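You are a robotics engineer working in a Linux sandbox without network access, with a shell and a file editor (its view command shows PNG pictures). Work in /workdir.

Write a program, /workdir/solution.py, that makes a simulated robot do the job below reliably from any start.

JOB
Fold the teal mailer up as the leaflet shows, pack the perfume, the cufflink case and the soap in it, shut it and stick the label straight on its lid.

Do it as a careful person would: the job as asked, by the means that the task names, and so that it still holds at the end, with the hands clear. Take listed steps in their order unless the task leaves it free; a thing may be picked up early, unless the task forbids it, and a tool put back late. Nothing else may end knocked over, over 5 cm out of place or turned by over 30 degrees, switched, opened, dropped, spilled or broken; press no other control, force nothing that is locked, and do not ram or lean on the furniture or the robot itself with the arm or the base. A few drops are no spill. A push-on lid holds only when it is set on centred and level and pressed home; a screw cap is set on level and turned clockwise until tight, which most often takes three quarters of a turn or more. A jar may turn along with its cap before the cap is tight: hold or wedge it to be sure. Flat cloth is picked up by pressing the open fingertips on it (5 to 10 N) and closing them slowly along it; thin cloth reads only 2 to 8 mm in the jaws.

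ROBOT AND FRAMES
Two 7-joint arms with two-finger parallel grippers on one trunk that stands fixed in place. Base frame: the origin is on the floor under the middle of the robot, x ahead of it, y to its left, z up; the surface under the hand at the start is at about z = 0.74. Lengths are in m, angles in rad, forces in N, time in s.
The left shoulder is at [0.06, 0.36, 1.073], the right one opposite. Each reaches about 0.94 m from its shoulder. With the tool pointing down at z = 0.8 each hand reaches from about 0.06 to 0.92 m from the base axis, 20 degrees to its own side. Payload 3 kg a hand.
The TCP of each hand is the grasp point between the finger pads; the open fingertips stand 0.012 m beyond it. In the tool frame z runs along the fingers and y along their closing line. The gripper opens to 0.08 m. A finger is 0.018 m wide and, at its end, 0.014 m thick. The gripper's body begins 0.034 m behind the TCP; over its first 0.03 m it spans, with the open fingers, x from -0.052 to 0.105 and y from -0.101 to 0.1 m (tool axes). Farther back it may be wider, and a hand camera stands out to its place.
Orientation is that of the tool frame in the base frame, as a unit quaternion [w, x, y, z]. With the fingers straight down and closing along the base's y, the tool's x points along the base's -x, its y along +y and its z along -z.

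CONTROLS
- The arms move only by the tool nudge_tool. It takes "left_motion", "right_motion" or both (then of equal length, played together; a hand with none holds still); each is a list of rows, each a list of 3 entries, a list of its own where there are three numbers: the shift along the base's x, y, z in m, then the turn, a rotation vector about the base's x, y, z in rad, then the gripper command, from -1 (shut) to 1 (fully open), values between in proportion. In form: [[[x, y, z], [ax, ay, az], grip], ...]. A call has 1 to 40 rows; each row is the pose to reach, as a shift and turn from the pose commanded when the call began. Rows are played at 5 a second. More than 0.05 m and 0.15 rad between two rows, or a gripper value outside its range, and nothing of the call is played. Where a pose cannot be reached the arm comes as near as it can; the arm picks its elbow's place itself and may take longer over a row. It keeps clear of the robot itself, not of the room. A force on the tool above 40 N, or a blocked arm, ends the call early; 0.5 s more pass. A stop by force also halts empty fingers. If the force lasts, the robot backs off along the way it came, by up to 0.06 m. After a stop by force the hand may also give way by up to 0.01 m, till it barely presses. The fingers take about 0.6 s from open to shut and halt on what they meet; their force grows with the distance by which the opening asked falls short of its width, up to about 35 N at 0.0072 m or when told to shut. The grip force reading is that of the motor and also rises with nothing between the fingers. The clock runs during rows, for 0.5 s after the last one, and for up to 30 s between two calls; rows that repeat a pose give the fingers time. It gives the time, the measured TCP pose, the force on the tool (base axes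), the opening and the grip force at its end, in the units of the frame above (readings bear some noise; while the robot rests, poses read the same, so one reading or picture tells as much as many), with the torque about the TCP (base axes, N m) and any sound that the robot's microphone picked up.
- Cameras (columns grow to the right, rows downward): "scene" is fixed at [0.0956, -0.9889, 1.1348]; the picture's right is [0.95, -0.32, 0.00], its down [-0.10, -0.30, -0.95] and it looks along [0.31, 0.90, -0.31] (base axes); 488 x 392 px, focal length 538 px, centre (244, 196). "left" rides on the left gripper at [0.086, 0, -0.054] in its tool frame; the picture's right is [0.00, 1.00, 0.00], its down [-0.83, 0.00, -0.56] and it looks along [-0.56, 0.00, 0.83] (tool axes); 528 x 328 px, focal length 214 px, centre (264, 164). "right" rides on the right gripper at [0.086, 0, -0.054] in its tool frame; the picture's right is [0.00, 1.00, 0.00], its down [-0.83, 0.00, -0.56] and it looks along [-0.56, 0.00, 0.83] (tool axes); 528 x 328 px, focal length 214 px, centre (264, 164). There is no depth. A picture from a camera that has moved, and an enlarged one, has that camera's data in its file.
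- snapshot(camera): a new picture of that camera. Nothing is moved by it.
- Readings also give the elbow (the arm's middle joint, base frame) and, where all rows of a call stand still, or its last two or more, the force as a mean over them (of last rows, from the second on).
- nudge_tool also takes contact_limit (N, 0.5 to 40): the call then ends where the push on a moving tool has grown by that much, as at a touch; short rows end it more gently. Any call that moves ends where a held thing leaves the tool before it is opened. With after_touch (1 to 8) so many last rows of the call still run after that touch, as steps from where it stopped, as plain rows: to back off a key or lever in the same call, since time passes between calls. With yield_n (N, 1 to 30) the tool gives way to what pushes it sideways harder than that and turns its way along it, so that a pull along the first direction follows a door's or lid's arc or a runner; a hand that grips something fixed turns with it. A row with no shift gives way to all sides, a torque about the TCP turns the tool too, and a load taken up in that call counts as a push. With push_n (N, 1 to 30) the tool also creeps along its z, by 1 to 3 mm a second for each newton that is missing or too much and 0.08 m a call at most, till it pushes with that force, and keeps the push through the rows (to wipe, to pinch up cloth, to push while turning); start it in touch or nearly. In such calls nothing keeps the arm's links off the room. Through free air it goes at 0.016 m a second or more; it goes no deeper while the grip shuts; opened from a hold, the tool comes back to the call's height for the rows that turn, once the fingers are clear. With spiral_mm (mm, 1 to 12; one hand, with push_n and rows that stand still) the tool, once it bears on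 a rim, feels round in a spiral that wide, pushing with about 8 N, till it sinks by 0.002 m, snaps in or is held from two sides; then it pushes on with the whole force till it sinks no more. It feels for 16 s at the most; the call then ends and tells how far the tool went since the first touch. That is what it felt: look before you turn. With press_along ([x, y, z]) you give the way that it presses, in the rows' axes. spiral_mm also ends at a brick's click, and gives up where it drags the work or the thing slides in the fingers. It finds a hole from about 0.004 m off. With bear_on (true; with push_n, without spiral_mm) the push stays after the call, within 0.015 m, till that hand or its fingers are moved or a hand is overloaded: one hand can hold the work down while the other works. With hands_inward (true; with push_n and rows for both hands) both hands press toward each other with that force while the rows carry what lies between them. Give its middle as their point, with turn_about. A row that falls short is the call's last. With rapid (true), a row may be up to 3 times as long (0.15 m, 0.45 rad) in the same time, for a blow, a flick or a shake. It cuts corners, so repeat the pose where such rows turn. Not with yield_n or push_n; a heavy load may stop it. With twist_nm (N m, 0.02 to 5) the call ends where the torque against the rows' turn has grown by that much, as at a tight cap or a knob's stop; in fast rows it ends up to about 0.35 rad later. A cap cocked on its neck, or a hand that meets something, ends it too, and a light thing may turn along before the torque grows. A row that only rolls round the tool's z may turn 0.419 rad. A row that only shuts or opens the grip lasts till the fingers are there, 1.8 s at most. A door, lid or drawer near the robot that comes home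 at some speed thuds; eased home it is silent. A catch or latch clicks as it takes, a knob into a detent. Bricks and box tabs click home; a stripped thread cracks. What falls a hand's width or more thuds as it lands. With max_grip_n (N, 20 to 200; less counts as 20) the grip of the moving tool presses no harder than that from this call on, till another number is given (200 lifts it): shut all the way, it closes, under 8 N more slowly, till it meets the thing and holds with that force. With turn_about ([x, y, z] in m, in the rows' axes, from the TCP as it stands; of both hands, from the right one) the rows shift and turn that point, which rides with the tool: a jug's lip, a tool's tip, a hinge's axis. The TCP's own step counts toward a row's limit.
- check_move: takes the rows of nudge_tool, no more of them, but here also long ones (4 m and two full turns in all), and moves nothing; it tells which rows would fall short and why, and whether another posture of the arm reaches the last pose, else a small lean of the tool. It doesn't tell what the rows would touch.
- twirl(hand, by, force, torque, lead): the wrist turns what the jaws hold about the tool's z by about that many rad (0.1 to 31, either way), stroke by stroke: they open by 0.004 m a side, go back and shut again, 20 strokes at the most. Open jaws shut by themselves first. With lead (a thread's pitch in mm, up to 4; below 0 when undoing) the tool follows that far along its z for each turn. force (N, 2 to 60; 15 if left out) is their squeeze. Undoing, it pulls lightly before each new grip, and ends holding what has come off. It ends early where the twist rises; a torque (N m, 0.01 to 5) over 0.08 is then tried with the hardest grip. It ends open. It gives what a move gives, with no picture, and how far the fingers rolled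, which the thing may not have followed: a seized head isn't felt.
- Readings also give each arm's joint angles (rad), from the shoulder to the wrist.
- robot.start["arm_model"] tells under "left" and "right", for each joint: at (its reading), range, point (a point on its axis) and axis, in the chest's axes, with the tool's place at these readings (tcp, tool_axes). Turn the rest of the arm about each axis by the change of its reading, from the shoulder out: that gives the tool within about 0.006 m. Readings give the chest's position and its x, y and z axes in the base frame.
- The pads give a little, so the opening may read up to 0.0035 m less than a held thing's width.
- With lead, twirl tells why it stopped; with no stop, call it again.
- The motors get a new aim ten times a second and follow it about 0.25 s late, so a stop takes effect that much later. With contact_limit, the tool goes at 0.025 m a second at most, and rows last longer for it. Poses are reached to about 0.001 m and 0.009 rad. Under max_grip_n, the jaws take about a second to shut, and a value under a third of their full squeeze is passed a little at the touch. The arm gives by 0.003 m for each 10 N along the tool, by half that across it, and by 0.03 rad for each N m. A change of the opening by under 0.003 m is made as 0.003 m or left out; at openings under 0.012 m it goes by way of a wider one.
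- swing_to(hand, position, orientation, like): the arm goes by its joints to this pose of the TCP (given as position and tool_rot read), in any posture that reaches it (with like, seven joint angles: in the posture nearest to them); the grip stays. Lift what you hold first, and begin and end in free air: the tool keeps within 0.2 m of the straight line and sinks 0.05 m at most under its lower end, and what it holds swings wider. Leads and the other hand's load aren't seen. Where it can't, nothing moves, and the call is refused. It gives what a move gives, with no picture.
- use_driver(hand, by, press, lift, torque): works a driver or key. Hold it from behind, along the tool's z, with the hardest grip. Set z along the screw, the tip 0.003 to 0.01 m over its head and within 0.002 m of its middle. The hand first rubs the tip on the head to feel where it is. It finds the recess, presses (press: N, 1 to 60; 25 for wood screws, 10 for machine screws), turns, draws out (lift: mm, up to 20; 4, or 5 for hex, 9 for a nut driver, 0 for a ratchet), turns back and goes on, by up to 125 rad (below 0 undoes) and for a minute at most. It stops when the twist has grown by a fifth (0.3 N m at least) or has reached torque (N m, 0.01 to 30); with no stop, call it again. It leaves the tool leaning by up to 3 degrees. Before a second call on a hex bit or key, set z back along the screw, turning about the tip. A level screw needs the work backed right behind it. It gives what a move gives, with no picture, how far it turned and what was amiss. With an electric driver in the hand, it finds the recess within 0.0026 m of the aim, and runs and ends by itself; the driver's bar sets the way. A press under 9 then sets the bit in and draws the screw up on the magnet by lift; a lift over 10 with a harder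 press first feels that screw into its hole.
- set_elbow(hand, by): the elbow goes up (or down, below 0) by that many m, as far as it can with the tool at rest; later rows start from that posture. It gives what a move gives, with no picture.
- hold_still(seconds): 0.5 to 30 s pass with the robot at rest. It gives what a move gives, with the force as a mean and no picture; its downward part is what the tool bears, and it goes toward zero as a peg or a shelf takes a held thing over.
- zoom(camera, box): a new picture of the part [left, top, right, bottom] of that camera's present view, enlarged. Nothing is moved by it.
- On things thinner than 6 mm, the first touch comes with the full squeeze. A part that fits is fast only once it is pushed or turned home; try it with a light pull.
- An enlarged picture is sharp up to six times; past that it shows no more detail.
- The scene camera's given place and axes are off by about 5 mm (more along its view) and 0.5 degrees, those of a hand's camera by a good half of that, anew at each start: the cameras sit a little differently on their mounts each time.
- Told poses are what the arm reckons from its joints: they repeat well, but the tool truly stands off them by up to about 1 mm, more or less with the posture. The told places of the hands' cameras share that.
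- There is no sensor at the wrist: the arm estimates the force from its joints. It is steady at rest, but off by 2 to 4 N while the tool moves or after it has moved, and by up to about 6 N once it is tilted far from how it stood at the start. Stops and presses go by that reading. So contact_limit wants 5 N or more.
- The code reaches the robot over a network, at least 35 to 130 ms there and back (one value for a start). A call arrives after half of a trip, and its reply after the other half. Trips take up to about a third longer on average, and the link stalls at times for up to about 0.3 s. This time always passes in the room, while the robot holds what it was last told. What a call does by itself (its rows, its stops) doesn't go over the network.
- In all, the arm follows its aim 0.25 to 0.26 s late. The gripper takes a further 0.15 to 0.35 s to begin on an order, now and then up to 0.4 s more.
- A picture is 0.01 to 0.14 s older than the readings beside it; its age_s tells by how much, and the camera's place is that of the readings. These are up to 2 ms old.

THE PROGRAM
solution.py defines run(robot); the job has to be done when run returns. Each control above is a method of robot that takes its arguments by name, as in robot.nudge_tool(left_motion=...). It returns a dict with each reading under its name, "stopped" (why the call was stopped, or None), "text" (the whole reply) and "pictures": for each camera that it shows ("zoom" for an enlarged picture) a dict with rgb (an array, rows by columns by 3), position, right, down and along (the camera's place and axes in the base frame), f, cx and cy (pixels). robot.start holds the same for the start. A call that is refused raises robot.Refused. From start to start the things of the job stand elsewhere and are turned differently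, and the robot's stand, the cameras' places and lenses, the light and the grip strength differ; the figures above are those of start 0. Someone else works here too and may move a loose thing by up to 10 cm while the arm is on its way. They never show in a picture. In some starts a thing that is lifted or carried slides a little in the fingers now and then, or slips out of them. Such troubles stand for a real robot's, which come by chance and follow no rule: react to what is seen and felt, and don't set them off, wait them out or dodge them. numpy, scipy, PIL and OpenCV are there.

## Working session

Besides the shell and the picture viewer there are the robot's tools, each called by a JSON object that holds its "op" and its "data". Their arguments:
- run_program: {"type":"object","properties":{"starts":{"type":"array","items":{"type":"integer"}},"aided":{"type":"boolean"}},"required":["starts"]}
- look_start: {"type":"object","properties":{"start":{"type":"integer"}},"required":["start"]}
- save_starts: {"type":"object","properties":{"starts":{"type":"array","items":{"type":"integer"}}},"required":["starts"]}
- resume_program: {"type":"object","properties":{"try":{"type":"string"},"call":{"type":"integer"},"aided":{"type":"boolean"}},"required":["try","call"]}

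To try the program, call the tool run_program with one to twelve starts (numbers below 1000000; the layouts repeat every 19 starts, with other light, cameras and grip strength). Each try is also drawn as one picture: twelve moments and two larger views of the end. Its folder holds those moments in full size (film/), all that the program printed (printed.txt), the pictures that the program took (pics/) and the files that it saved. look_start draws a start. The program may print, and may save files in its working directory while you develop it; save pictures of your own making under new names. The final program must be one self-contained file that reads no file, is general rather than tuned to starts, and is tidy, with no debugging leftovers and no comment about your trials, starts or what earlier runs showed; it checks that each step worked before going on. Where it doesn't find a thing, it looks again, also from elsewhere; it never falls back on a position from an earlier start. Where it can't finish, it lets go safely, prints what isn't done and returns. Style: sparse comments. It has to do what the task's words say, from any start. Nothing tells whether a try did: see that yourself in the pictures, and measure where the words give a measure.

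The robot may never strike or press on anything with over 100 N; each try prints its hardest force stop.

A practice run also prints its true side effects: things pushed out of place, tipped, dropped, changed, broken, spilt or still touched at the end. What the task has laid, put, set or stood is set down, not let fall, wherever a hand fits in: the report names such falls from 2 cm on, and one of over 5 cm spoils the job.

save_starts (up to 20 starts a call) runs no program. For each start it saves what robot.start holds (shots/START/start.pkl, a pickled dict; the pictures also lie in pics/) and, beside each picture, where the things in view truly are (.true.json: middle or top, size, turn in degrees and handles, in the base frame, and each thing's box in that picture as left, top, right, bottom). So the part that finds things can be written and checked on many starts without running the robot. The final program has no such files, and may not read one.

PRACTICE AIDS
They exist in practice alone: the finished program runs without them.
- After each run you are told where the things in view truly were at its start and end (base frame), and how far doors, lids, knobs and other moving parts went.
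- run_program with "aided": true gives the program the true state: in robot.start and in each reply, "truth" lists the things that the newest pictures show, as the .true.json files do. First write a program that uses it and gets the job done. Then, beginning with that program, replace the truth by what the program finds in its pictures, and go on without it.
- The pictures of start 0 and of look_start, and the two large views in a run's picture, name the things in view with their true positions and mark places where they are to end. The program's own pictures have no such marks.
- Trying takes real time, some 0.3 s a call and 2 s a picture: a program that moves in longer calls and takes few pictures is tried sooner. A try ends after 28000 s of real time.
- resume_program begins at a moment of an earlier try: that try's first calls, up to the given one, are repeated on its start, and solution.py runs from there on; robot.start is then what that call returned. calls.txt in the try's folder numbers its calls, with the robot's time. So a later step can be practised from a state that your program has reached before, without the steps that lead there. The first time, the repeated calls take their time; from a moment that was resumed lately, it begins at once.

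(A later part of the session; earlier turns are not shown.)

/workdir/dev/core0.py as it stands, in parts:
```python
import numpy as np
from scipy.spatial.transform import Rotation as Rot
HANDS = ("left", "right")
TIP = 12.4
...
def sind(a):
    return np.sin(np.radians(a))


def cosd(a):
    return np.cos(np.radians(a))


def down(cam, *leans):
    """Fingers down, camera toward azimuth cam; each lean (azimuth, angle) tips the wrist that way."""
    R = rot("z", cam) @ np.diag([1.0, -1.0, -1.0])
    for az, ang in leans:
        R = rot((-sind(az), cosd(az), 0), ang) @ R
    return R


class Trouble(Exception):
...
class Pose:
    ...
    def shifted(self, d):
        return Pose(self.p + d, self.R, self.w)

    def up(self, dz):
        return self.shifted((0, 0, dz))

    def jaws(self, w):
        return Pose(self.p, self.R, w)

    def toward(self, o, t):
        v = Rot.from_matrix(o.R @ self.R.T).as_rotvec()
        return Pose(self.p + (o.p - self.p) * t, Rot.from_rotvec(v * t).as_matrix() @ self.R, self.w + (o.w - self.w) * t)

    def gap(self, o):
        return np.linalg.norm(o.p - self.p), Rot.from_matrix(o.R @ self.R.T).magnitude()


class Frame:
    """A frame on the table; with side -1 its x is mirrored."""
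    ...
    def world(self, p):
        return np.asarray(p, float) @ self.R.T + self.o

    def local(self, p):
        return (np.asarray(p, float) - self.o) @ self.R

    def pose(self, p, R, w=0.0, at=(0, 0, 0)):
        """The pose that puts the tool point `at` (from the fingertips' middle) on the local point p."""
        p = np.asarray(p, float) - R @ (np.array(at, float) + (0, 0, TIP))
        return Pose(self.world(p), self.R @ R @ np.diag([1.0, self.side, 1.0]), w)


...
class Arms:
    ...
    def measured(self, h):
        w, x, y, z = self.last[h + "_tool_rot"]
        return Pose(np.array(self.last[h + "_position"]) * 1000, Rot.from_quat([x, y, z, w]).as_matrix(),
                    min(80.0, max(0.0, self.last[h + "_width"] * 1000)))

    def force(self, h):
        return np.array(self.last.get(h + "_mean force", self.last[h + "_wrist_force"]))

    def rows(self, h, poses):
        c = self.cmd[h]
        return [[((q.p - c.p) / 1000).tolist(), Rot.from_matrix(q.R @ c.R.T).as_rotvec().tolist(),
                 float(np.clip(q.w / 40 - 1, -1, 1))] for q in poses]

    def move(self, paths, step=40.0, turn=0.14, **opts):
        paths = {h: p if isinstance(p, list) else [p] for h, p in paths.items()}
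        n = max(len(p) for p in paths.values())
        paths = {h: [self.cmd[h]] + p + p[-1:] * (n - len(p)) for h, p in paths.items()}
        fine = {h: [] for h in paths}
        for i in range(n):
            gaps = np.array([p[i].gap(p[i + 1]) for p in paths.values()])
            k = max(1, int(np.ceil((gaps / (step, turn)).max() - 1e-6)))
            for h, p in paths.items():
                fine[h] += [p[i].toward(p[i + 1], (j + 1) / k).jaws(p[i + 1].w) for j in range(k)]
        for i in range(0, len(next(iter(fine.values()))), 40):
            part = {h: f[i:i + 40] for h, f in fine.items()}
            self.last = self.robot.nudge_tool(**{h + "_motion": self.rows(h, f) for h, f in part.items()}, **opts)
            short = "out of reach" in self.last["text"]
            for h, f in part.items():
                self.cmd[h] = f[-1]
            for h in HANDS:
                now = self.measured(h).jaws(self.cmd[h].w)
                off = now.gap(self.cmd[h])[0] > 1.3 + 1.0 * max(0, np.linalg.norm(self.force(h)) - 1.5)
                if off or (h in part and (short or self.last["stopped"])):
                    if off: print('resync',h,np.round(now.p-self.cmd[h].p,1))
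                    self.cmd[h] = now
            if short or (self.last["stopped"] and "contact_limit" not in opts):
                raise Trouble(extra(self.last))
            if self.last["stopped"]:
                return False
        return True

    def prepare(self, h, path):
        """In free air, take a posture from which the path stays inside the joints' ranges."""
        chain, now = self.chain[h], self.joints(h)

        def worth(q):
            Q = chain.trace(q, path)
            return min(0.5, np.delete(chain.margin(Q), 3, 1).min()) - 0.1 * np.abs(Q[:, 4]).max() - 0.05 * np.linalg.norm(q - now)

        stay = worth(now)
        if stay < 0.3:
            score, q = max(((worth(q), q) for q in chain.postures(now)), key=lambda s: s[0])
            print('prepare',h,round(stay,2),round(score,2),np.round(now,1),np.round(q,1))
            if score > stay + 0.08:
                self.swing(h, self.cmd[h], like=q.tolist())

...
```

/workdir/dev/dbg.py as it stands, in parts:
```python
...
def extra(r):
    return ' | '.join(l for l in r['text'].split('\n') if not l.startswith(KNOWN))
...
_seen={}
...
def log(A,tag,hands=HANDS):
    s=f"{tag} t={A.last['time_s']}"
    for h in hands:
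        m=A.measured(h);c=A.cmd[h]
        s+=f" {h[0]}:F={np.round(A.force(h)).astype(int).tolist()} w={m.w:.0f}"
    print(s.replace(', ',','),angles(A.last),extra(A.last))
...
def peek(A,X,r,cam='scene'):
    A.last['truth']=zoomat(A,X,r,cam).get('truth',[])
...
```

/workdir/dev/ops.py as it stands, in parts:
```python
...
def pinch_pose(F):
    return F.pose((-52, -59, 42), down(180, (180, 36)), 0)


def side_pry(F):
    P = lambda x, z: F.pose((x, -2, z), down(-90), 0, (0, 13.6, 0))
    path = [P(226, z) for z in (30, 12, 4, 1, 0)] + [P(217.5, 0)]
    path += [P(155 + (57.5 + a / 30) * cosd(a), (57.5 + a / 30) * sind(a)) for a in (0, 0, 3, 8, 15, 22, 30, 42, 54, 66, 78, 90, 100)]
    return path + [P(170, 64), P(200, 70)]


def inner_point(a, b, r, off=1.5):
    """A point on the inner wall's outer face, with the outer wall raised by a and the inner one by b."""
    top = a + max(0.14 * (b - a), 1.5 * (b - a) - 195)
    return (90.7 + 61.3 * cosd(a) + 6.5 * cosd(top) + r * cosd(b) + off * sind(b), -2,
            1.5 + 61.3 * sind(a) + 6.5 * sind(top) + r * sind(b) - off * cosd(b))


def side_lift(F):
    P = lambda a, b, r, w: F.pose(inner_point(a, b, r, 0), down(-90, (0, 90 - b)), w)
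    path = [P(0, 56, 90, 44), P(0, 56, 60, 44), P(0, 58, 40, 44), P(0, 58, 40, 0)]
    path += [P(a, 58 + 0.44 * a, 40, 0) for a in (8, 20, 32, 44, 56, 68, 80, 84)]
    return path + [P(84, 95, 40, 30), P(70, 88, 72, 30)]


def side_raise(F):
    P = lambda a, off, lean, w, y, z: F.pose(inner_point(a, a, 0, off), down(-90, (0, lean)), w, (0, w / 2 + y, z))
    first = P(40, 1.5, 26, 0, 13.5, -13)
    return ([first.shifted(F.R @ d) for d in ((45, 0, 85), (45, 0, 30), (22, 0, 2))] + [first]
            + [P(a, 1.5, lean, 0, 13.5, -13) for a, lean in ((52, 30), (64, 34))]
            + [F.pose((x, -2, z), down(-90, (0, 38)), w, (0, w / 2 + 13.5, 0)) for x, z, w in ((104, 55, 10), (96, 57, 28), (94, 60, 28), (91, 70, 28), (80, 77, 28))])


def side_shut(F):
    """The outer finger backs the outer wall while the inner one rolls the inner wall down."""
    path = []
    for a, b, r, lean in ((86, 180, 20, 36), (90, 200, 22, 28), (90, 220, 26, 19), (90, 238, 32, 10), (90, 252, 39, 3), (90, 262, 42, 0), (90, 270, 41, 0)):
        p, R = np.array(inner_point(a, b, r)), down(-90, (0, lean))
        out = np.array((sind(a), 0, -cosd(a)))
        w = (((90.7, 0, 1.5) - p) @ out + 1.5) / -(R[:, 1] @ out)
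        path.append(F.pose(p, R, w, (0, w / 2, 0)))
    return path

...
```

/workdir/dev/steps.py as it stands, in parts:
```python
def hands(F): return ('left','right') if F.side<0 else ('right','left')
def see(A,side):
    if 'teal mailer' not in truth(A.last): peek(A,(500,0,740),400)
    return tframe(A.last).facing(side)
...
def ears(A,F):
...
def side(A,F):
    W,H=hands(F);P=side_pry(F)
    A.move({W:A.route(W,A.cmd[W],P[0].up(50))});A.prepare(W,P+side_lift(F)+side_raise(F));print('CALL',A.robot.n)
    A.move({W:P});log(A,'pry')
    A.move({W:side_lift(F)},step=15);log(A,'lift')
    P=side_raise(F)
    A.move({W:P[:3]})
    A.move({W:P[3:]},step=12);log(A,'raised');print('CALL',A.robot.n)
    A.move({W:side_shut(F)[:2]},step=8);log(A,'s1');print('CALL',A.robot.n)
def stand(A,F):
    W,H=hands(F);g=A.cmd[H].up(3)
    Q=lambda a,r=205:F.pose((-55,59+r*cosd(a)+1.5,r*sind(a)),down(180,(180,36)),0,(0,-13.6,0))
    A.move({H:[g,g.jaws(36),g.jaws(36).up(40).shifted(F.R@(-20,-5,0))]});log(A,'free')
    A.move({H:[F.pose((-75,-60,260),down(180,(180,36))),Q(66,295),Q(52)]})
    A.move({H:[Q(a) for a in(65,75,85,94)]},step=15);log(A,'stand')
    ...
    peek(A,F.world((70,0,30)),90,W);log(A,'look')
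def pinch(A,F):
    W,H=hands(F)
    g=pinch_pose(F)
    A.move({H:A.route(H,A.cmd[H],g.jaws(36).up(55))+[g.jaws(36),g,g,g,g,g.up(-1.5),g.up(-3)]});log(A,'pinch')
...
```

{"op": "resume_program", "data": {"try": "045_start6", "call": 52, "aided": true}}

```text
start 6: the program ran to its end; ended at 171 s after 13 calls; force stops 0; side effects: none; picture: runs/046_start6/film.png
truly, at the start (base frame, m): teal mailer middle [0.433, -0.085, 0.741], turned -94.0 degrees; perfume middle [0.56, 0.192, 0.751], turned -163.0 degrees; teal mailer inside top [0.437, -0.085, 0.743], turned -94.0 degrees; cufflink case middle [0.374, 0.243, 0.75], turned 105.0 degrees; soap middle [0.468, 0.248, 0.749], turned 98.0 degrees; label middle [0.567, -0.399, 0.815], turned -77.0 degrees; teal mailer left inner wall middle [0.446, 0.104, 0.741], turned to 0.0 degrees (shut 90.0, open 0.0); teal mailer left wall top middle [0.443, 0.071, 0.741], turned to 0.0 degrees (shut 90.0, open 0.0); teal mailer left back ear middle [0.528, 0.023, 0.741], turned to 0.0 degrees (shut 90.0, open 0.0); teal mailer left outer wall middle [0.441, 0.037, 0.741], turned to -0.0 degrees (shut 90.0, open 0.0); leaflet middle [0.808, 0.16, 0.873], turned -77.0 degrees; teal mailer right back ear middle [0.513, -0.204, 0.741], turned to 0.0 degrees (shut 90.0, open 0.0); teal mailer right outer wall middle [0.425, -0.206, 0.741], turned to -0.0 degrees (shut 90.0, open 0.0); teal mailer right wall top middle [0.422, -0.24, 0.741], turned to 0.0 degrees (shut 90.0, open 0.0); teal mailer left lid wing middle [0.618, 0.005, 0.741], turned to 0.0 degrees (shut 90.0, open 0.0); teal mailer right inner wall middle [0.42, -0.273, 0.741], turned to 0.0 degrees (shut 90.0, open 0.0)
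truly, at the end (base frame, m): teal mailer middle [0.469, -0.122, 0.741], turned -91.0 degrees; perfume middle [0.56, 0.192, 0.751], turned -163.0 degrees; teal mailer inside top [0.473, -0.122, 0.743], turned -91.0 degrees; cufflink case middle [0.374, 0.243, 0.75], turned 105.0 degrees; soap middle [0.468, 0.248, 0.749], turned 98.0 degrees; label middle [0.567, -0.399, 0.815], turned -77.0 degrees; teal mailer left inner wall middle [0.471, -0.021, 0.807], turned to 65.3 degrees (shut 90.0, open 0.0); teal mailer left wall top middle [0.471, 0.007, 0.792], turned to 41.6 degrees (shut 90.0, open 0.0); teal mailer left lid wing middle [0.54, -0.022, 0.861], turned to 16.2 degrees (shut 90.0, open 0.0); teal mailer left front ear middle [0.435, -0.031, 0.773], turned to 82.8 degrees (shut 90.0, open 0.0); teal mailer left outer wall middle [0.471, -0.012, 0.765], turned to 50.5 degrees (shut 90.0, open 0.0); teal mailer left back ear middle [0.508, -0.031, 0.774], turned to 80.2 degrees (shut 90.0, open 0.0); teal mailer tuck flap middle [0.554, -0.124, 0.942], turned to 1.4 degrees (shut 90.0, open 0.0); teal mailer lid middle [0.544, -0.123, 0.859], turned to 0.7 degrees (shut 90.0, open 0.0); teal mailer front wall middle [0.407, -0.121, 0.772], turned to 85.2 degrees (shut 90.0, open 0.0); teal mailer back wall middle [0.532, -0.123, 0.772], turned to 81.9 degrees (shut 90.0, open 0.0)
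truly, parts that move: teal mailer left inner wall turns from 90 (shut) to 0 (open) degrees: 0 at the start, 0 to 111.7 on the way, 65.3 at the end; teal mailer left wall top turns from 90 (shut) to 0 (open) degrees: 0 at the start, 0 to 81.9 on the way, 41.6 at the end; teal mailer left back ear turns from 90 (shut) to 0 (open) degrees: 0 at the start, 0 to 96.4 on the way, 80.2 at the end; teal mailer left outer wall turns from 90 (shut) to 0 (open) degrees: -0 at the start, -0 to 90.3 on the way, 50.5 at the end; teal mailer right back ear turns from 90 (shut) to 0 (open) degrees: 0 at the start, 0 to 0 on the way, 0 at the end; teal mailer right outer wall turns from 90 (shut) to 0 (open) degrees: -0 at the start, -0 to 0.7 on the way, 0.6 at the end; teal mailer right wall top turns from 90 (shut) to 0 (open) degrees: 0 at the start, -0.1 to 0 on the way, -0.1 at the end; teal mailer left lid wing turns from 90 (shut) to 0 (open) degrees: 0 at the start, 0 to 22.7 on the way, 16.2 at the end
go t=162.0 l:F=[0,0,2] w=9 r:F=[1,2,0] w=0 LIW=111 LOW=90 LWT=69 LFE=90 LBE=90 TF=3 LLW=9 RLW=-1 FW=86 BW=91 LID=4 M=465,-113,742,-90,0 stopped in row 2 (left hand): the held thing left the tool; the commanded pose is now the measured one
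sq t=163.8 l:F=[-2,0,3] w=9 LLW=8 M=467,-113,742,-90,0 
H t=165.4 l:F=[-1,1,4] w=9 r:F=[-1,2,0] w=0 LLW=16 TF=1 LID=1 
push t=166.2 l:F=[-1,1,6] w=9 LIW=112 
push t=167.0 l:F=[-2,1,9] w=9 LWT=68 
push t=167.8 l:F=[-4,4,15] w=9  
op t=169.3 l:F=[0,0,1] w=40 LIW=90 LOW=88 LFE=89 LWT=64 LBE=89 M=468,-106,741,-90,0 
up t=170.5 l:F=[-1,0,0] w=40 LIW=66 LWT=42 LFE=83 LOW=51 LBE=81 FW=85 BW=82 M=469,-122,741,-91,0 
look t=170.5 l:F=[-1,0,0] w=40 r:F=[-1,2,0] w=0 LIW=65 LOW=50 LBE=80
```

```bash
cd /workdir; ./zs 3 1
```

```text
(no output)
```

View /tmp/m.png

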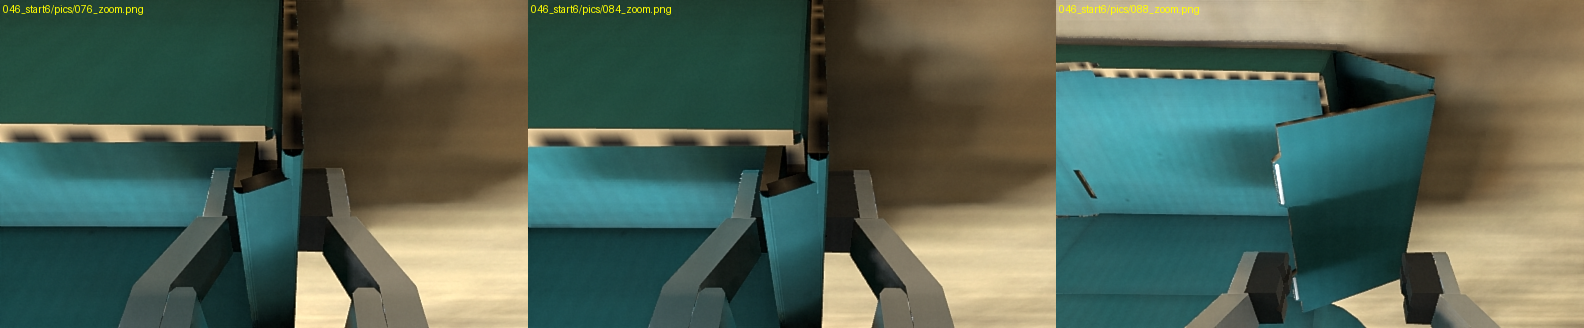

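```bash
cd /workdir; cat > dev/e8.py <<'E'
def mv(A,p,**k):
    try: A.move(p,**k)
    except Trouble as e:
        if 'left the tool' not in str(e): raise
def main(A,robot):
    F=Frame((465,-112,740),-90,-1);W,H=hands(F)
    Q=lambda z,w:F.pose((87.5,-2,z),down(-90),w)
    mv(A,{W:[Q(23,13),Q(22,13)]});log(A,'13',[W])
    for z in (20,18,16,14):
        mv(A,{W:Q(z,13)});log(A,f'z{z}',[W]);print(np.round(F.local(A.measured(W).p),1),A.measured(W).w)
        if A.force(W)[2]>12: break
    mv(A,{W:[Q(z,10)]*5});log(A,'10',[W]);print(A.measured(W).w)
    peek(A,F.world((80,0,30)),50,W)
    mv(A,{W:[Q(z,0)]*5});log(A,'0',[W]);print(A.measured(W).w)
    mv(A,{W:Q(z-3,0)});log(A,'more',[W])
    A.move({H:[A.cmd[H].shifted((25,0,0)),A.cmd[H].shifted((30,-40,70))]});log(A,'H')
    peek(A,F.world((80,0,30)),50,W)
    mv(A,{W:Q(z-3,30)});log(A,'op',[W])
    mv(A,{W:Q(100,30)});log(A,'up',[W])
    peek(A,F.world((70,0,30)),90,W);log(A,'look')
E
./mk dev/ops.py dev/steps.py dev/e8.py
```

```text
(no output)
```

{"op": "resume_program", "data": {"try": "045_start6", "call": 51, "aided": true}}

```text
start 6: the program ran to its end; ended at 174 s after 16 calls; force stops 0; side effects: gift mailer left side is still touched; gift mailer left inner is still touched; gift mailer left roll is still touched; picture: runs/047_start6/film.png
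truly, at the start (base frame, m): teal mailer middle [0.433, -0.085, 0.741], turned -94.0 degrees; perfume middle [0.56, 0.192, 0.751], turned -163.0 degrees; teal mailer inside top [0.437, -0.085, 0.743], turned -94.0 degrees; cufflink case middle [0.374, 0.243, 0.75], turned 105.0 degrees; soap middle [0.468, 0.248, 0.749], turned 98.0 degrees; label middle [0.567, -0.399, 0.815], turned -77.0 degrees; teal mailer left inner wall middle [0.446, 0.104, 0.741], turned to 0.0 degrees (shut 90.0, open 0.0); teal mailer left wall top middle [0.443, 0.071, 0.741], turned to 0.0 degrees (shut 90.0, open 0.0); teal mailer left back ear middle [0.528, 0.023, 0.741], turned to 0.0 degrees (shut 90.0, open 0.0); teal mailer left outer wall middle [0.441, 0.037, 0.741], turned to -0.0 degrees (shut 90.0, open 0.0); leaflet middle [0.808, 0.16, 0.873], turned -77.0 degrees; teal mailer right back ear middle [0.513, -0.204, 0.741], turned to 0.0 degrees (shut 90.0, open 0.0); teal mailer right outer wall middle [0.425, -0.206, 0.741], turned to -0.0 degrees (shut 90.0, open 0.0); teal mailer right wall top middle [0.422, -0.24, 0.741], turned to 0.0 degrees (shut 90.0, open 0.0); teal mailer left lid wing middle [0.618, 0.005, 0.741], turned to 0.0 degrees (shut 90.0, open 0.0); teal mailer right inner wall middle [0.42, -0.273, 0.741], turned to 0.0 degrees (shut 90.0, open 0.0)
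truly, at the end (base frame, m): teal mailer middle [0.453, -0.097, 0.79], turned -91.0 degrees; perfume middle [0.56, 0.192, 0.751], turned -163.0 degrees; teal mailer inside top [0.457, -0.097, 0.789], turned -91.0 degrees; cufflink case middle [0.374, 0.243, 0.75], turned 105.0 degrees; soap middle [0.468, 0.248, 0.749], turned 98.0 degrees; label middle [0.567, -0.399, 0.815], turned -77.0 degrees; teal mailer left inner wall middle [0.472, -0.031, 0.835], turned to 90.2 degrees (shut 90.0, open 0.0); teal mailer left outer wall middle [0.468, -0.01, 0.83], turned to 87.3 degrees (shut 90.0, open 0.0); teal mailer left wall top middle [0.482, -0.015, 0.858], turned to 59.8 degrees (shut 90.0, open 0.0); teal mailer left front ear middle [0.437, -0.016, 0.844], turned to 89.2 degrees (shut 90.0, open 0.0); teal mailer front wall middle [0.411, -0.104, 0.843], turned to 86.1 degrees (shut 90.0, open 0.0); teal mailer left lid wing middle [0.553, -0.01, 0.887], turned to 16.2 degrees (shut 90.0, open 0.0); teal mailer back wall middle [0.52, -0.098, 0.791], turned to 90.3 degrees (shut 90.0, open 0.0); teal mailer tuck flap middle [0.592, -0.121, 0.946], turned to 1.4 degrees (shut 90.0, open 0.0); teal mailer lid middle [0.557, -0.11, 0.87], turned to 0.4 degrees (shut 90.0, open 0.0); teal mailer right lid wing middle [0.556, -0.211, 0.857], turned to -1.3 degrees (shut 90.0, open 0.0)
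truly, parts that move: teal mailer left inner wall turns from 90 (shut) to 0 (open) degrees: 0 at the start, 0 to 111.4 on the way, 90.2 at the end; teal mailer left wall top turns from 90 (shut) to 0 (open) degrees: 0 at the start, 0 to 81.9 on the way, 59.8 at the end; teal mailer left back ear turns from 90 (shut) to 0 (open) degrees: 0 at the start, 0 to 96.4 on the way, 89.4 at the end; teal mailer left outer wall turns from 90 (shut) to 0 (open) degrees: -0 at the start, -0 to 90.3 on the way, 87.3 at the end; teal mailer right back ear turns from 90 (shut) to 0 (open) degrees: 0 at the start, 0 to 0 on the way, 0 at the end; teal mailer right outer wall turns from 90 (shut) to 0 (open) degrees: -0 at the start, -0 to 0.7 on the way, 0.6 at the end; teal mailer right wall top turns from 90 (shut) to 0 (open) degrees: 0 at the start, -0.1 to 0 on the way, -0.1 at the end; teal mailer left lid wing turns from 90 (shut) to 0 (open) degrees: 0 at the start, 0 to 22.7 on the way, 16.2 at the end
13 t=161.9 l:F=[-1,-2,8] w=14 LIW=104 LOW=90 LWT=70 LFE=90 LBE=90 TF=2 LLW=13 FW=86 RLW=-1 BW=91 LID=2 M=462,-111,741,-93,0 
z20 t=162.7 l:F=[-1,-2,8] w=14  
[87.  -1.6 33.2] 13.799999999999999
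z18 t=163.5 l:F=[-3,0,10] w=14 LIW=105 
[87.4 -1.6 31.9] 13.799999999999999
z16 t=164.3 l:F=[-2,0,15] w=14  
[87.4 -1.5 31.9] 13.799999999999999
10 t=166.1 l:F=[-3,1,16] w=11 LIW=109 LID=3 
11.2
0 t=168.3 l:F=[-3,1,15] w=9 LIW=111 LWT=69 TF=3 LLW=9 M=466,-112,741,-91,0 
9.1
more t=169.1 l:F=[-5,2,21] w=9  
H t=170.7 l:F=[-4,2,22] w=9 r:F=[0,2,0] w=0 LLW=15 TF=1 LID=1 
resync left [ 0.3 -0.1  7.1]
op t=172.9 l:F=[0,0,1] w=30 LIW=95 LOW=88 LFE=89 LWT=65 LLW=16 M=467,-106,741,-91,0 
resync left [-0.3  1.2 -9.7]
up t=174.1 l:F=[-1,0,0] w=30 LIW=90 LOW=87 LWT=60 LBE=89 BW=90 LID=0 M=453,-97,790,-91,27 
look t=174.1 l:F=[-1,0,0] w=30 r:F=[-1,1,0] w=0
```

```bash
cd /workdir; grep -E "^==|left_width|left_grasp|left_position" runs/047_start6/replies.txt | paste - - - - | cut -c1-150 | head -14
cat > dev/e8.py <<'E'
def mv(A,p,**k):
    try: A.move(p,**k)
    except Trouble as e:
        if 'left the tool' not in str(e): raise
def main(A,robot):
    F=Frame((465,-112,740),-90,-1);W,H=hands(F)
    Q=lambda z,w,lean=0:F.pose((87.5,-2,z+9),down(-90,(180,lean)),w,(0,0,-9))
    def L(t): log(A,t+f" {A.measured(W).w:.1f} {A.last[W+'_grasp_force']} z={F.local(A.measured(W).p)[2]-TIP:.1f}",[W])
    mv(A,{W:[Q(23,13),Q(22,13)]})
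    A.move({H:[A.cmd[H].shifted((25,0,0)),A.cmd[H].shifted((30,-80,70))]});L('H')
    mv(A,{W:[Q(z,13) for z in(20,18,16)]});L('palm')
    mv(A,{W:[Q(16,8.7)]*8});L('8.7')
    mv(A,{W:[Q(12,8.7)]*3});L('more')
    if _seen['LWT']<80:
        mv(A,{W:[Q(17,8.7),Q(20,8.7),Q(20,13),Q(20,13),Q(20,13),Q(20,13),Q(24,13),Q(24,0)]});L('regrip')
        for a in(5,10,15,20):
            mv(A,{W:Q(22,0,a)});L(f'lean{a}')
            if _seen['LWT']>86: break
    peek(A,F.world((80,0,30)),50,W)
    mv(A,{W:A.cmd[W].jaws(30)});L('op')
    if _seen['LWT']<80: return
    mv(A,{W:Q(100,30)});log(A,'up',[W])
    peek(A,F.world((70,0,30)),90,W);log(A,'look')
E
./mk dev/ops.py dev/steps.py dev/e8.py
```

```text
== 1 nudge_tool	left_position: [0.4631, -0.0253, 0.7745]	left_width: 0.0137	left_grasp_force: 4.5
== 2 nudge_tool	left_position: [0.4634, -0.025, 0.7732]	left_width: 0.0138	left_grasp_force: 3.9
== 3 nudge_tool	left_position: [0.4634, -0.0246, 0.7719]	left_width: 0.0138	left_grasp_force: 4.2
== 4 nudge_tool	left_position: [0.4635, -0.0246, 0.7719]	left_width: 0.0138	left_grasp_force: 4.4
== 5 nudge_tool	left_position: [0.4633, -0.0241, 0.7718]	left_width: 0.0112	left_grasp_force: 9.4
== 6 snapshot	== 7 zoom	== 8 nudge_tool	left_position: [0.4636, -0.0247, 0.7718]
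left_width: 0.0091	left_grasp_force: 39.4	== 9 nudge_tool	left_position: [0.4636, -0.0247, 0.7718]
left_width: 0.0091	left_grasp_force: 39.1	== 10 nudge_tool	left_position: [0.4636, -0.0249, 0.7718]
left_width: 0.0091	left_grasp_force: 38.7	== 11 snapshot	== 12 zoom
== 13 nudge_tool	left_position: [0.4633, -0.0246, 0.7725]	left_width: 0.0302	left_grasp_force: 0.2
== 14 nudge_tool	left_position: [0.4627, -0.0233, 0.8427]	left_width: 0.0304	left_grasp_force: 0.4
== 15 snapshot	== 16 zoom		
```

{"op": "resume_program", "data": {"try": "045_start6", "call": 51, "aided": true}}

```text
start 6: the program ran to its end; ended at 164 s after 2 calls; force stops 0; side effects: gift mailer left side is still touched; gift mailer left inner is still touched; picture: runs/048_start6/film.png
truly, at the start (base frame, m): teal mailer middle [0.433, -0.085, 0.741], turned -94.0 degrees; perfume middle [0.56, 0.192, 0.751], turned -163.0 degrees; teal mailer inside top [0.437, -0.085, 0.743], turned -94.0 degrees; cufflink case middle [0.374, 0.243, 0.75], turned 105.0 degrees; soap middle [0.468, 0.248, 0.749], turned 98.0 degrees; label middle [0.567, -0.399, 0.815], turned -77.0 degrees; teal mailer left inner wall middle [0.446, 0.104, 0.741], turned to 0.0 degrees (shut 90.0, open 0.0); teal mailer left wall top middle [0.443, 0.071, 0.741], turned to 0.0 degrees (shut 90.0, open 0.0); teal mailer left back ear middle [0.528, 0.023, 0.741], turned to 0.0 degrees (shut 90.0, open 0.0); teal mailer left outer wall middle [0.441, 0.037, 0.741], turned to -0.0 degrees (shut 90.0, open 0.0); leaflet middle [0.808, 0.16, 0.873], turned -77.0 degrees; teal mailer right back ear middle [0.513, -0.204, 0.741], turned to 0.0 degrees (shut 90.0, open 0.0); teal mailer right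 outer wall middle [0.425, -0.206, 0.741], turned to -0.0 degrees (shut 90.0, open 0.0); teal mailer right wall top middle [0.422, -0.24, 0.741], turned to 0.0 degrees (shut 90.0, open 0.0); teal mailer left lid wing middle [0.618, 0.005, 0.741], turned to 0.0 degrees (shut 90.0, open 0.0); teal mailer right inner wall middle [0.42, -0.273, 0.741], turned to 0.0 degrees (shut 90.0, open 0.0)
truly, at the end (base frame, m): teal mailer middle [0.466, -0.11, 0.741], turned -90.0 degrees; perfume middle [0.56, 0.192, 0.751], turned -163.0 degrees; teal mailer inside top [0.47, -0.11, 0.743], turned -90.0 degrees; cufflink case middle [0.374, 0.243, 0.75], turned 105.0 degrees; soap middle [0.468, 0.248, 0.749], turned 98.0 degrees; label middle [0.567, -0.399, 0.815], turned -77.0 degrees; teal mailer left inner wall middle [0.467, -0.027, 0.775], turned to 106.6 degrees (shut 90.0, open 0.0); teal mailer left outer wall middle [0.467, -0.019, 0.772], turned to 89.7 degrees (shut 90.0, open 0.0); teal mailer left front ear middle [0.432, -0.022, 0.772], turned to 89.5 degrees (shut 90.0, open 0.0); teal mailer left wall top middle [0.467, -0.022, 0.804], turned to 69.0 degrees (shut 90.0, open 0.0); teal mailer front wall middle [0.405, -0.109, 0.772], turned to 86.2 degrees (shut 90.0, open 0.0); teal mailer left lid wing middle [0.518, -0.009, 0.861], turned to 16.1 degrees (shut 90.0, open 0.0); teal mailer back wall middle [0.525, -0.11, 0.772], turned to 90.2 degrees (shut 90.0, open 0.0); teal mailer lid middle [0.524, -0.11, 0.86], turned to 0.7 degrees (shut 90.0, open 0.0); teal mailer tuck flap middle [0.522, -0.11, 0.944], turned to 1.4 degrees (shut 90.0, open 0.0); teal mailer right lid wing middle [0.524, -0.212, 0.861], turned to -1.3 degrees (shut 90.0, open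 0.0)
truly, parts that move: teal mailer left inner wall turns from 90 (shut) to 0 (open) degrees: 0 at the start, 0 to 106.6 on the way, 106.6 at the end; teal mailer left wall top turns from 90 (shut) to 0 (open) degrees: 0 at the start, 0 to 72.4 on the way, 69 at the end; teal mailer left back ear turns from 90 (shut) to 0 (open) degrees: 0 at the start, 0 to 0 on the way, 0 at the end; teal mailer left outer wall turns from 90 (shut) to 0 (open) degrees: -0 at the start, -0 to 89.8 on the way, 89.7 at the end; teal mailer right back ear turns from 90 (shut) to 0 (open) degrees: 0 at the start, 0 to 0 on the way, 0 at the end; teal mailer right outer wall turns from 90 (shut) to 0 (open) degrees: -0 at the start, -0 to -0 on the way, -0 at the end; teal mailer right wall top turns from 90 (shut) to 0 (open) degrees: 0 at the start, 0 to 0 on the way, 0 at the end; teal mailer left lid wing turns from 90 (shut) to 0 (open) degrees: 0 at the start, 0 to 16.1 on the way, 16.1 at the end
resync left [-0.1  0.6 -2.2]
TROUBLE call 2 stopped in row 4 (left hand): the held thing left the tool; the commanded pose is now the measured one
```

```bash
cd /workdir; python3 - <<'E'
s=open('dev/core0.py').read()
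i=s.index("        for i in range(0, len(next(iter(fine.values()))), 40):");j=s.index("    def prepare")
s=s[:i]+'''        i, total = 0, len(next(iter(fine.values())))
        while i < total:
            part = {h: f[i:i + 40] for h, f in fine.items()}
            self.last = self.robot.nudge_tool(**{h + "_motion": self.rows(h, f) for h, f in part.items()}, **opts)
            why, short = self.last["stopped"] or "", "out of reach" in self.last["text"]
            row = re.search(r"stopped in row (\\d+)", self.last["text"])
            for h, f in part.items():
                self.cmd[h] = f[min(int(row[1]), len(f)) - 1 if row else -1]
            for h in HANDS:
                now = self.measured(h).jaws(self.cmd[h].w)
                off = now.gap(self.cmd[h])[0] > 1.3 + 1.0 * max(0, np.linalg.norm(self.force(h)) - 1.5)
                if off or short or why:
                    if off and not (short or why): print('resync',h,np.round(now.p-self.cmd[h].p,1))
                    self.cmd[h] = now
            if "left the tool" in why and not carrying:
                print('(left the tool)')
                i += max(1, int(row[1]) - 1) if row else 40
            elif short or (why and not carrying and "contact_limit" not in opts):
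                raise Trouble(extra(self.last))
            elif why:
                return False
            else:
                i += 40
        return True

'''+s[j:]
s=s.replace("turn=0.14, **opts","turn=0.14, carrying=False, **opts").replace("import numpy as np","import re\nimport numpy as np",1)
open('dev/core0.py','w').write(s)
E
./mk dev/ops.py dev/steps.py dev/e8.py
```

```text
(no output)
```

{"op": "resume_program", "data": {"try": "045_start6", "call": 51, "aided": true}}

```text
start 6: the program ran to its end; ended at 173 s after 12 calls; force stops 0; side effects: none; picture: runs/049_start6/film.png
truly, at the start (base frame, m): teal mailer middle [0.433, -0.085, 0.741], turned -94.0 degrees; perfume middle [0.56, 0.192, 0.751], turned -163.0 degrees; teal mailer inside top [0.437, -0.085, 0.743], turned -94.0 degrees; cufflink case middle [0.374, 0.243, 0.75], turned 105.0 degrees; soap middle [0.468, 0.248, 0.749], turned 98.0 degrees; label middle [0.567, -0.399, 0.815], turned -77.0 degrees; teal mailer left inner wall middle [0.446, 0.104, 0.741], turned to 0.0 degrees (shut 90.0, open 0.0); teal mailer left wall top middle [0.443, 0.071, 0.741], turned to 0.0 degrees (shut 90.0, open 0.0); teal mailer left back ear middle [0.528, 0.023, 0.741], turned to 0.0 degrees (shut 90.0, open 0.0); teal mailer left outer wall middle [0.441, 0.037, 0.741], turned to -0.0 degrees (shut 90.0, open 0.0); leaflet middle [0.808, 0.16, 0.873], turned -77.0 degrees; teal mailer right back ear middle [0.513, -0.204, 0.741], turned to 0.0 degrees (shut 90.0, open 0.0); teal mailer right outer wall middle [0.425, -0.206, 0.741], turned to -0.0 degrees (shut 90.0, open 0.0); teal mailer right wall top middle [0.422, -0.24, 0.741], turned to 0.0 degrees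 (shut 90.0, open 0.0); teal mailer left lid wing middle [0.618, 0.005, 0.741], turned to 0.0 degrees (shut 90.0, open 0.0); teal mailer right inner wall middle [0.42, -0.273, 0.741], turned to 0.0 degrees (shut 90.0, open 0.0)
truly, at the end (base frame, m): teal mailer middle [0.467, -0.112, 0.741], turned -90.0 degrees; perfume middle [0.56, 0.192, 0.751], turned -163.0 degrees; teal mailer inside top [0.471, -0.112, 0.743], turned -90.0 degrees; cufflink case middle [0.374, 0.243, 0.75], turned 105.0 degrees; soap middle [0.468, 0.248, 0.749], turned 98.0 degrees; label middle [0.567, -0.399, 0.815], turned -77.0 degrees; teal mailer left wall top middle [0.467, -0.025, 0.803], turned to 79.9 degrees (shut 90.0, open 0.0); teal mailer left lid wing middle [0.524, -0.011, 0.861], turned to 16.2 degrees (shut 90.0, open 0.0); teal mailer left inner wall middle [0.467, -0.028, 0.774], turned to 99.3 degrees (shut 90.0, open 0.0); teal mailer left outer wall middle [0.467, -0.021, 0.772], turned to 89.6 degrees (shut 90.0, open 0.0); teal mailer left front ear middle [0.433, -0.025, 0.772], turned to 89.5 degrees (shut 90.0, open 0.0); teal mailer left back ear middle [0.501, -0.025, 0.772], turned to 89.5 degrees (shut 90.0, open 0.0); teal mailer lid middle [0.531, -0.112, 0.86], turned to 0.6 degrees (shut 90.0, open 0.0); teal mailer front wall middle [0.407, -0.113, 0.772], turned to 87.8 degrees (shut 90.0, open 0.0); teal mailer back wall middle [0.528, -0.112, 0.772], turned to 87.7 degrees (shut 90.0, open 0.0); teal mailer tuck flap middle [0.532, -0.112, 0.944], turned to 1.4 degrees (shut 90.0, open 0.0)
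truly, parts that move: teal mailer left inner wall turns from 90 (shut) to 0 (open) degrees: 0 at the start, 0 to 107.9 on the way, 99.3 at the end; teal mailer left wall top turns from 90 (shut) to 0 (open) degrees: 0 at the start, 0 to 80.2 on the way, 79.9 at the end; teal mailer left back ear turns from 90 (shut) to 0 (open) degrees: 0 at the start, 0 to 89.5 on the way, 89.5 at the end; teal mailer left outer wall turns from 90 (shut) to 0 (open) degrees: -0 at the start, -0 to 89.9 on the way, 89.6 at the end; teal mailer right back ear turns from 90 (shut) to 0 (open) degrees: 0 at the start, 0 to 0 on the way, 0 at the end; teal mailer right outer wall turns from 90 (shut) to 0 (open) degrees: -0 at the start, -0 to -0 on the way, -0 at the end; teal mailer right wall top turns from 90 (shut) to 0 (open) degrees: 0 at the start, 0 to 0 on the way, 0 at the end; teal mailer left lid wing turns from 90 (shut) to 0 (open) degrees: 0 at the start, 0 to 16.2 on the way, 16.2 at the end
(left the tool)
H 12.8 1.6 z=19.8 t=165.2 l:F=[0,0,1] w=13 LIW=107 LOW=90 LFE=90 LWT=69 FW=86 LLW=16 BW=90 LID=1 TF=1 RLW=-1 M=466,-110,742,-90,0 
palm 13.1 2.7 z=19.6 t=166.3 l:F=[-2,3,9] w=13 LIW=105 LWT=70 BW=88 
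8.7 9.4 5.0 z=19.3 t=168.7 l:F=[-2,2,8] w=9 LIW=108 LWT=72 BW=87 M=468,-112,741,-90,0 
more 9.5 5.4 z=18.6 t=169.9 l:F=[-2,4,14] w=10 LIW=100 LWT=80 FW=88 BW=88 heard: click, click
resync left [ 0.6 -0.2  6.6]
op 29.5 0.0 z=18.6 t=171.8 l:F=[0,0,0] w=30 LIW=99 
resync left [-0.7  0.4 -6.3]
up t=173.0 l:F=[1,-1,1] w=30  
look t=173.0 l:F=[1,-1,1] w=30 r:F=[-1,2,0] w=0
```

```bash
cd /workdir
python3 - <<'E'
s=open('/workdir/dev/steps.py').read()
i=s.index("def stand");j=s.index("def pinch")
s=s[:i]+'''def stand(A,F,first=True):
    W,H=hands(F);g=A.cmd[H].up(3)
    Q=lambda a,r=205:F.pose((-55,59+r*cosd(a)+1.5,r*sind(a)),down(180,(180,36)),0,(0,-13.6,0))
    A.move({H:[g,g.jaws(36),g.jaws(36).up(40).shifted(F.R@(-20,-5,0))]});log(A,'free')
    if not first: return
    A.move({H:[F.pose((-75,-60,260),down(180,(180,36))),Q(66,295),Q(52)]})
    A.move({H:[Q(a) for a in(65,75,85,92)]},step=15);log(A,'stand')
def shut(A,F):
    W,H=hands(F)
    Q=lambda z,w:F.pose((87.5,-2,z),down(-90),w)
    A.move({W:side_shut(F)[2:6]+[Q(23,13),Q(22,13)]},step=6);log(A,'rolled',[W])
    A.move({W:[Q(z,13) for z in(20,18,16)]+[Q(16,8.7)]*3+[Q(z,8.7) for z in(14,12)]});log(A,'click',[W])
    A.move({W:[Q(z,8.7) for z in(10,8,8,8)]});log(A,'home',[W])
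    A.move({W:[Q(19,8.7)]})
    A.move({W:[Q(19,30),Q(100,30)]});log(A,'up',[W])
'''+s[j:]
open('/workdir/dev/steps.py','w').write(s)
E
cat > dev/e8.py <<'E'
def main(A,robot):
    F=see(A,1);W,H=hands(F)
    A.move({W:F.pose((200,0,220),down(0,(0,36)))})
    pinch(A,F)
    G=Frame((480,25,740),-90);g=pinch_pose(G)
    A.move({H:[A.cmd[H].up(3),g,g.up(-1.5),g.up(-3)]},step=15);log(A,'drag')
    F=see(A,1);ears(A,F)
    side(A,F);stand(A,F,False);shut(A,F);print('CALL',robot.n)
    peek(A,F.world((0,0,60)),150)
E
./mk dev/ops.py dev/steps.py dev/e8.py; tail -1 runs/049_start6/calls.txt
```

```text
63 173.2 s zoom
```

{"op": "resume_program", "data": {"try": "049_start6", "call": 61, "aided": true}}

```text
start 6: the program ran to its end; ended at 245 s after 25 calls; force stops 0; side effects: none; picture: runs/050_start6/film.png
truly, at the start (base frame, m): teal mailer middle [0.433, -0.085, 0.741], turned -94.0 degrees; perfume middle [0.56, 0.192, 0.751], turned -163.0 degrees; teal mailer inside top [0.437, -0.085, 0.743], turned -94.0 degrees; cufflink case middle [0.374, 0.243, 0.75], turned 105.0 degrees; soap middle [0.468, 0.248, 0.749], turned 98.0 degrees; label middle [0.567, -0.399, 0.815], turned -77.0 degrees; teal mailer left inner wall middle [0.446, 0.104, 0.741], turned to 0.0 degrees (shut 90.0, open 0.0); teal mailer left wall top middle [0.443, 0.071, 0.741], turned to 0.0 degrees (shut 90.0, open 0.0); teal mailer left back ear middle [0.528, 0.023, 0.741], turned to 0.0 degrees (shut 90.0, open 0.0); teal mailer left outer wall middle [0.441, 0.037, 0.741], turned to -0.0 degrees (shut 90.0, open 0.0); leaflet middle [0.808, 0.16, 0.873], turned -77.0 degrees; teal mailer right back ear middle [0.513, -0.204, 0.741], turned to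 0.0 degrees (shut 90.0, open 0.0); teal mailer right outer wall middle [0.425, -0.206, 0.741], turned to -0.0 degrees (shut 90.0, open 0.0); teal mailer right wall top middle [0.422, -0.24, 0.741], turned to 0.0 degrees (shut 90.0, open 0.0); teal mailer left lid wing middle [0.618, 0.005, 0.741], turned to 0.0 degrees (shut 90.0, open 0.0); teal mailer right inner wall middle [0.42, -0.273, 0.741], turned to 0.0 degrees (shut 90.0, open 0.0)
truly, at the end (base frame, m): teal mailer middle [0.481, 0.136, 0.741], turned -90.0 degrees; perfume middle [0.567, 0.231, 0.751], turned 151.0 degrees; teal mailer inside top [0.485, 0.136, 0.743], turned -90.0 degrees; cufflink case middle [0.374, 0.243, 0.75], turned 105.0 degrees; label middle [0.567, -0.399, 0.815], turned -77.0 degrees; teal mailer front wall middle [0.421, 0.136, 0.772], turned to 89.3 degrees (shut 90.0, open 0.0); teal mailer right inner wall middle [0.48, -0.027, 0.79], turned to 52.0 degrees (shut 90.0, open 0.0); teal mailer right front ear middle [0.446, 0.043, 0.771], turned to 77.0 degrees (shut 90.0, open 0.0); teal mailer right wall top middle [0.48, -0.017, 0.759], turned to 7.7 degrees (shut 90.0, open 0.0); teal mailer right lid wing middle [0.544, 0.034, 0.861], turned to -1.3 degrees (shut 90.0, open 0.0); teal mailer right outer wall middle [0.48, 0.016, 0.75], turned to 15.5 degrees (shut 90.0, open 0.0); teal mailer right back ear middle [0.515, 0.041, 0.771], turned to 73.2 degrees (shut 90.0, open 0.0); teal mailer lid middle [0.544, 0.136, 0.86], turned to -0.4 degrees (shut 90.0, open 0.0); teal mailer left front ear middle [0.448, 0.224, 0.771], turned to 89.5 degrees (shut 90.0, open 0.0); teal mailer left wall top middle [0.481, 0.224, 0.803], turned to 79.7 degrees (shut 90.0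, open 0.0); teal mailer back wall middle [0.541, 0.136, 0.772], turned to 88.1 degrees (shut 90.0, open 0.0)
truly, parts that move: teal mailer left inner wall turns from 90 (shut) to 0 (open) degrees: 0 at the start, 0 to 107.9 on the way, 99.5 at the end; teal mailer left wall top turns from 90 (shut) to 0 (open) degrees: 0 at the start, 0 to 80.2 on the way, 79.7 at the end; teal mailer left back ear turns from 90 (shut) to 0 (open) degrees: 0 at the start, 0 to 0 on the way, 0 at the end; teal mailer left outer wall turns from 90 (shut) to 0 (open) degrees: -0 at the start, -0 to 89.9 on the way, 89.6 at the end; teal mailer right back ear turns from 90 (shut) to 0 (open) degrees: 0 at the start, -6.5 to 137.8 on the way, 73.2 at the end; teal mailer right outer wall turns from 90 (shut) to 0 (open) degrees: -0 at the start, -0 to 91.2 on the way, 15.5 at the end; teal mailer right wall top turns from 90 (shut) to 0 (open) degrees: 0 at the start, -0.1 to 16.9 on the way, 7.7 at the end; teal mailer left lid wing turns from 90 (shut) to 0 (open) degrees: 0 at the start, 0 to 16.2 on the way, 16.2 at the end
pinch t=180.0 l:F=[2,0,4] w=3 r:F=[0,3,0] w=0 LFE=90 FW=90 LIW=99 LWT=80 LOW=90 BW=88 LLW=16 RLW=-1 RFE=-12 M=467,-112,742,-90,0 
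drag t=183.2 l:F=[0,1,10] w=3 r:F=[0,1,1] w=0  M=480,25,742,-90,0 
prepare right -0.67 0.22 [-0.4  0.5  0.8  2.2  0.7  0.5 -2. ] [ 0.4  0.4 -0.1  2.2  1.2  0.8 -2.2]
be t=195.2 r:F=[-1,0,0] w=0 RBE=138 BW=89 
rel t=199.7 r:F=[-1,3,2] w=0 RBE=73 
fe t=209.3 r:F=[0,-1,0] w=0 RFE=144 
rel t=212.9 l:F=[2,-1,3] w=3 r:F=[0,0,2] w=0 RFE=77 
CALL 12
pry t=219.3 l:F=[2,0,1] w=3 r:F=[-1,0,1] w=0 RIW=36 RWT=7 
lift t=227.1 l:F=[1,0,3] w=3 r:F=[-1,1,0] w=30 RWT=8 RBE=82 RFE=85 
raised t=231.9 l:F=[-1,9,7] w=3 r:F=[2,-7,-2] w=27 RWT=7 ROW=90 RFE=90 RBE=90 M=482,26,749,-89,4 
CALL 16
s1 t=233.5 l:F=[-6,29,9] w=3 r:F=[9,-31,6] w=25 RWT=16 ROW=91 RFE=115 RBE=115 M=484,38,746,-87,3 
CALL 17
free t=235.4 l:F=[2,0,1] w=36 r:F=[-1,1,1] w=28 RWT=8 RIW=38 ROW=54 RFE=87 RBE=85 LIW=100 M=480,100,742,-90,0 
rolled t=238.3 r:F=[0,-1,1] w=12 RIW=84 RWT=17 ROW=8 RFE=77 RBE=73 LID=-1 M=481,122,741,-90,0 
click t=240.9 r:F=[-2,2,2] w=8 RIW=92 RWT=15 ROW=0 M=481,124,742,-90,0 
home t=242.4 r:F=[-1,3,8] w=8 RIW=99 RWT=9 
up t=245.0 r:F=[0,0,-1] w=30 FW=89 RIW=52 RWT=8 ROW=16 LID=0 M=481,136,741,-90,0 
CALL 23
```

```bash
cd /workdir
python3 - <<'E'
s=open('/workdir/dev/ops.py').read()
i=s.index("def side_pry")
s=s[:i]+'''def side_pry(F):
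    P = lambda x, z: F.pose((x, -2, z), down(-90), 0, (0, 13.6, 0))
    path = [P(226, z) for z in (30, 12, 4, 1, 0)] + [P(217.5, 0)]
    path += [P(155 + (57.5 + a / 30) * cosd(a), (57.5 + a / 30) * sind(a)) for a in (0, 0, 3, 8, 15, 22, 30, 42, 54, 66, 78)]
    return path + [P(158 + 54 * cosd(a), 54 * sind(a) + 2) for a in (92, 104, 116, 116, 90)] + [P(182, 64), P(200, 76)]


def inner_point(a, b, r, off=1.5):
    """A point on the inner wall's outer face, with the outer wall raised by a and the inner one by b."""
    top = a + max(0.14 * (b - a), 0.75 * (b - a) - 55)
    return (90.7 + 61.3 * cosd(a) + 6.5 * cosd(top) + r * cosd(b) + off * sind(b), -2,
            1.5 + 61.3 * sind(a) + 6.5 * sind(top) + r * sind(b) - off * cosd(b))


def side_lift(F):
    P = lambda a, b, r, w: F.pose(inner_point(a, b, r, 0), down(-90, (0, 90 - b)), w)
    path = [P(0, 62, 85, 50), P(0, 62, 60, 50), P(0, 62, 40, 50), P(0, 62, 40, 0)]
    path += [P(a, 62 + 0.47 * a, 40, 0) for a in (8, 20, 32, 44, 56, 68, 80, 84)]
    return path + [P(84, 101, 40, 40), P(70, 96, 76, 60)]


def side_raise(F):
    """With the inner wall between the open jaws, the outer finger stands the outer wall up."""
    P = lambda a, lean, w=80: F.pose((90.7 + 50 * cosd(a) + 1.5 * sind(a), -2, 1.5 + 50 * sind(a) - 1.5 * cosd(a)),
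                                     down(-90, (0, lean)), w, (0, -w / 2, 0))
    return ([P(18, 42).shifted(F.R @ d) for d in ((70, 0, 70), (35, 0, 30))]
            + [P(18, 42), P(36, 44), P(54, 48), P(72, 52), P(88, 56), P(88, 56, 68), P(88, 54, 56)])


def side_shut(F):
    """The outer finger backs the outer wall while the inner one rolls the inner wall down."""
    path = []
    for b, r, lean in ((165, 33, 34), (185, 33, 22), (205, 34, 10), (225, 36, 2), (243, 38, 0), (255, 40, 0), (262, 41, 0)):
        p = inner_point(90, b, r)
        w = (92.6 - p[0]) / cosd(lean)
        path.append(F.pose(p, down(-90, (0, lean)), w, (0, w / 2, 0)))
    return path
'''
open('/workdir/dev/ops.py','w').write(s)
s=open('/workdir/dev/core0.py').read()
s=s.replace("fine[h] += [p[i].toward(p[i + 1], (j + 1) / k).jaws(p[i + 1].w) for j in range(k)]","fine[h] += [p[i].toward(p[i + 1], (j + 1) / k) for j in range(k)]")
open('/workdir/dev/core0.py','w').write(s)
s=open('/workdir/dev/steps.py').read()
s=s.replace("side_shut(F)[2:6]","side_shut(F)[2:]").replace("A.move({W:P[:3]})\n    A.move({W:P[3:]},step=12)","A.move({W:P[:2]})\n    A.move({W:P[2:4]},step=12);log(A,'under')\n    A.move({W:P[4:]},step=12)")
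open('/workdir/dev/steps.py','w').write(s)
E
cat > dev/e8.py <<'E'
def main(A,robot):
    F=Frame((480,25,740),-90)
    side(A,F);stand(A,F,False);shut(A,F);print('CALL',robot.n)
    peek(A,F.world((0,0,60)),150)
E
./mk dev/ops.py dev/steps.py dev/e8.py
```

```text
(no output)
```

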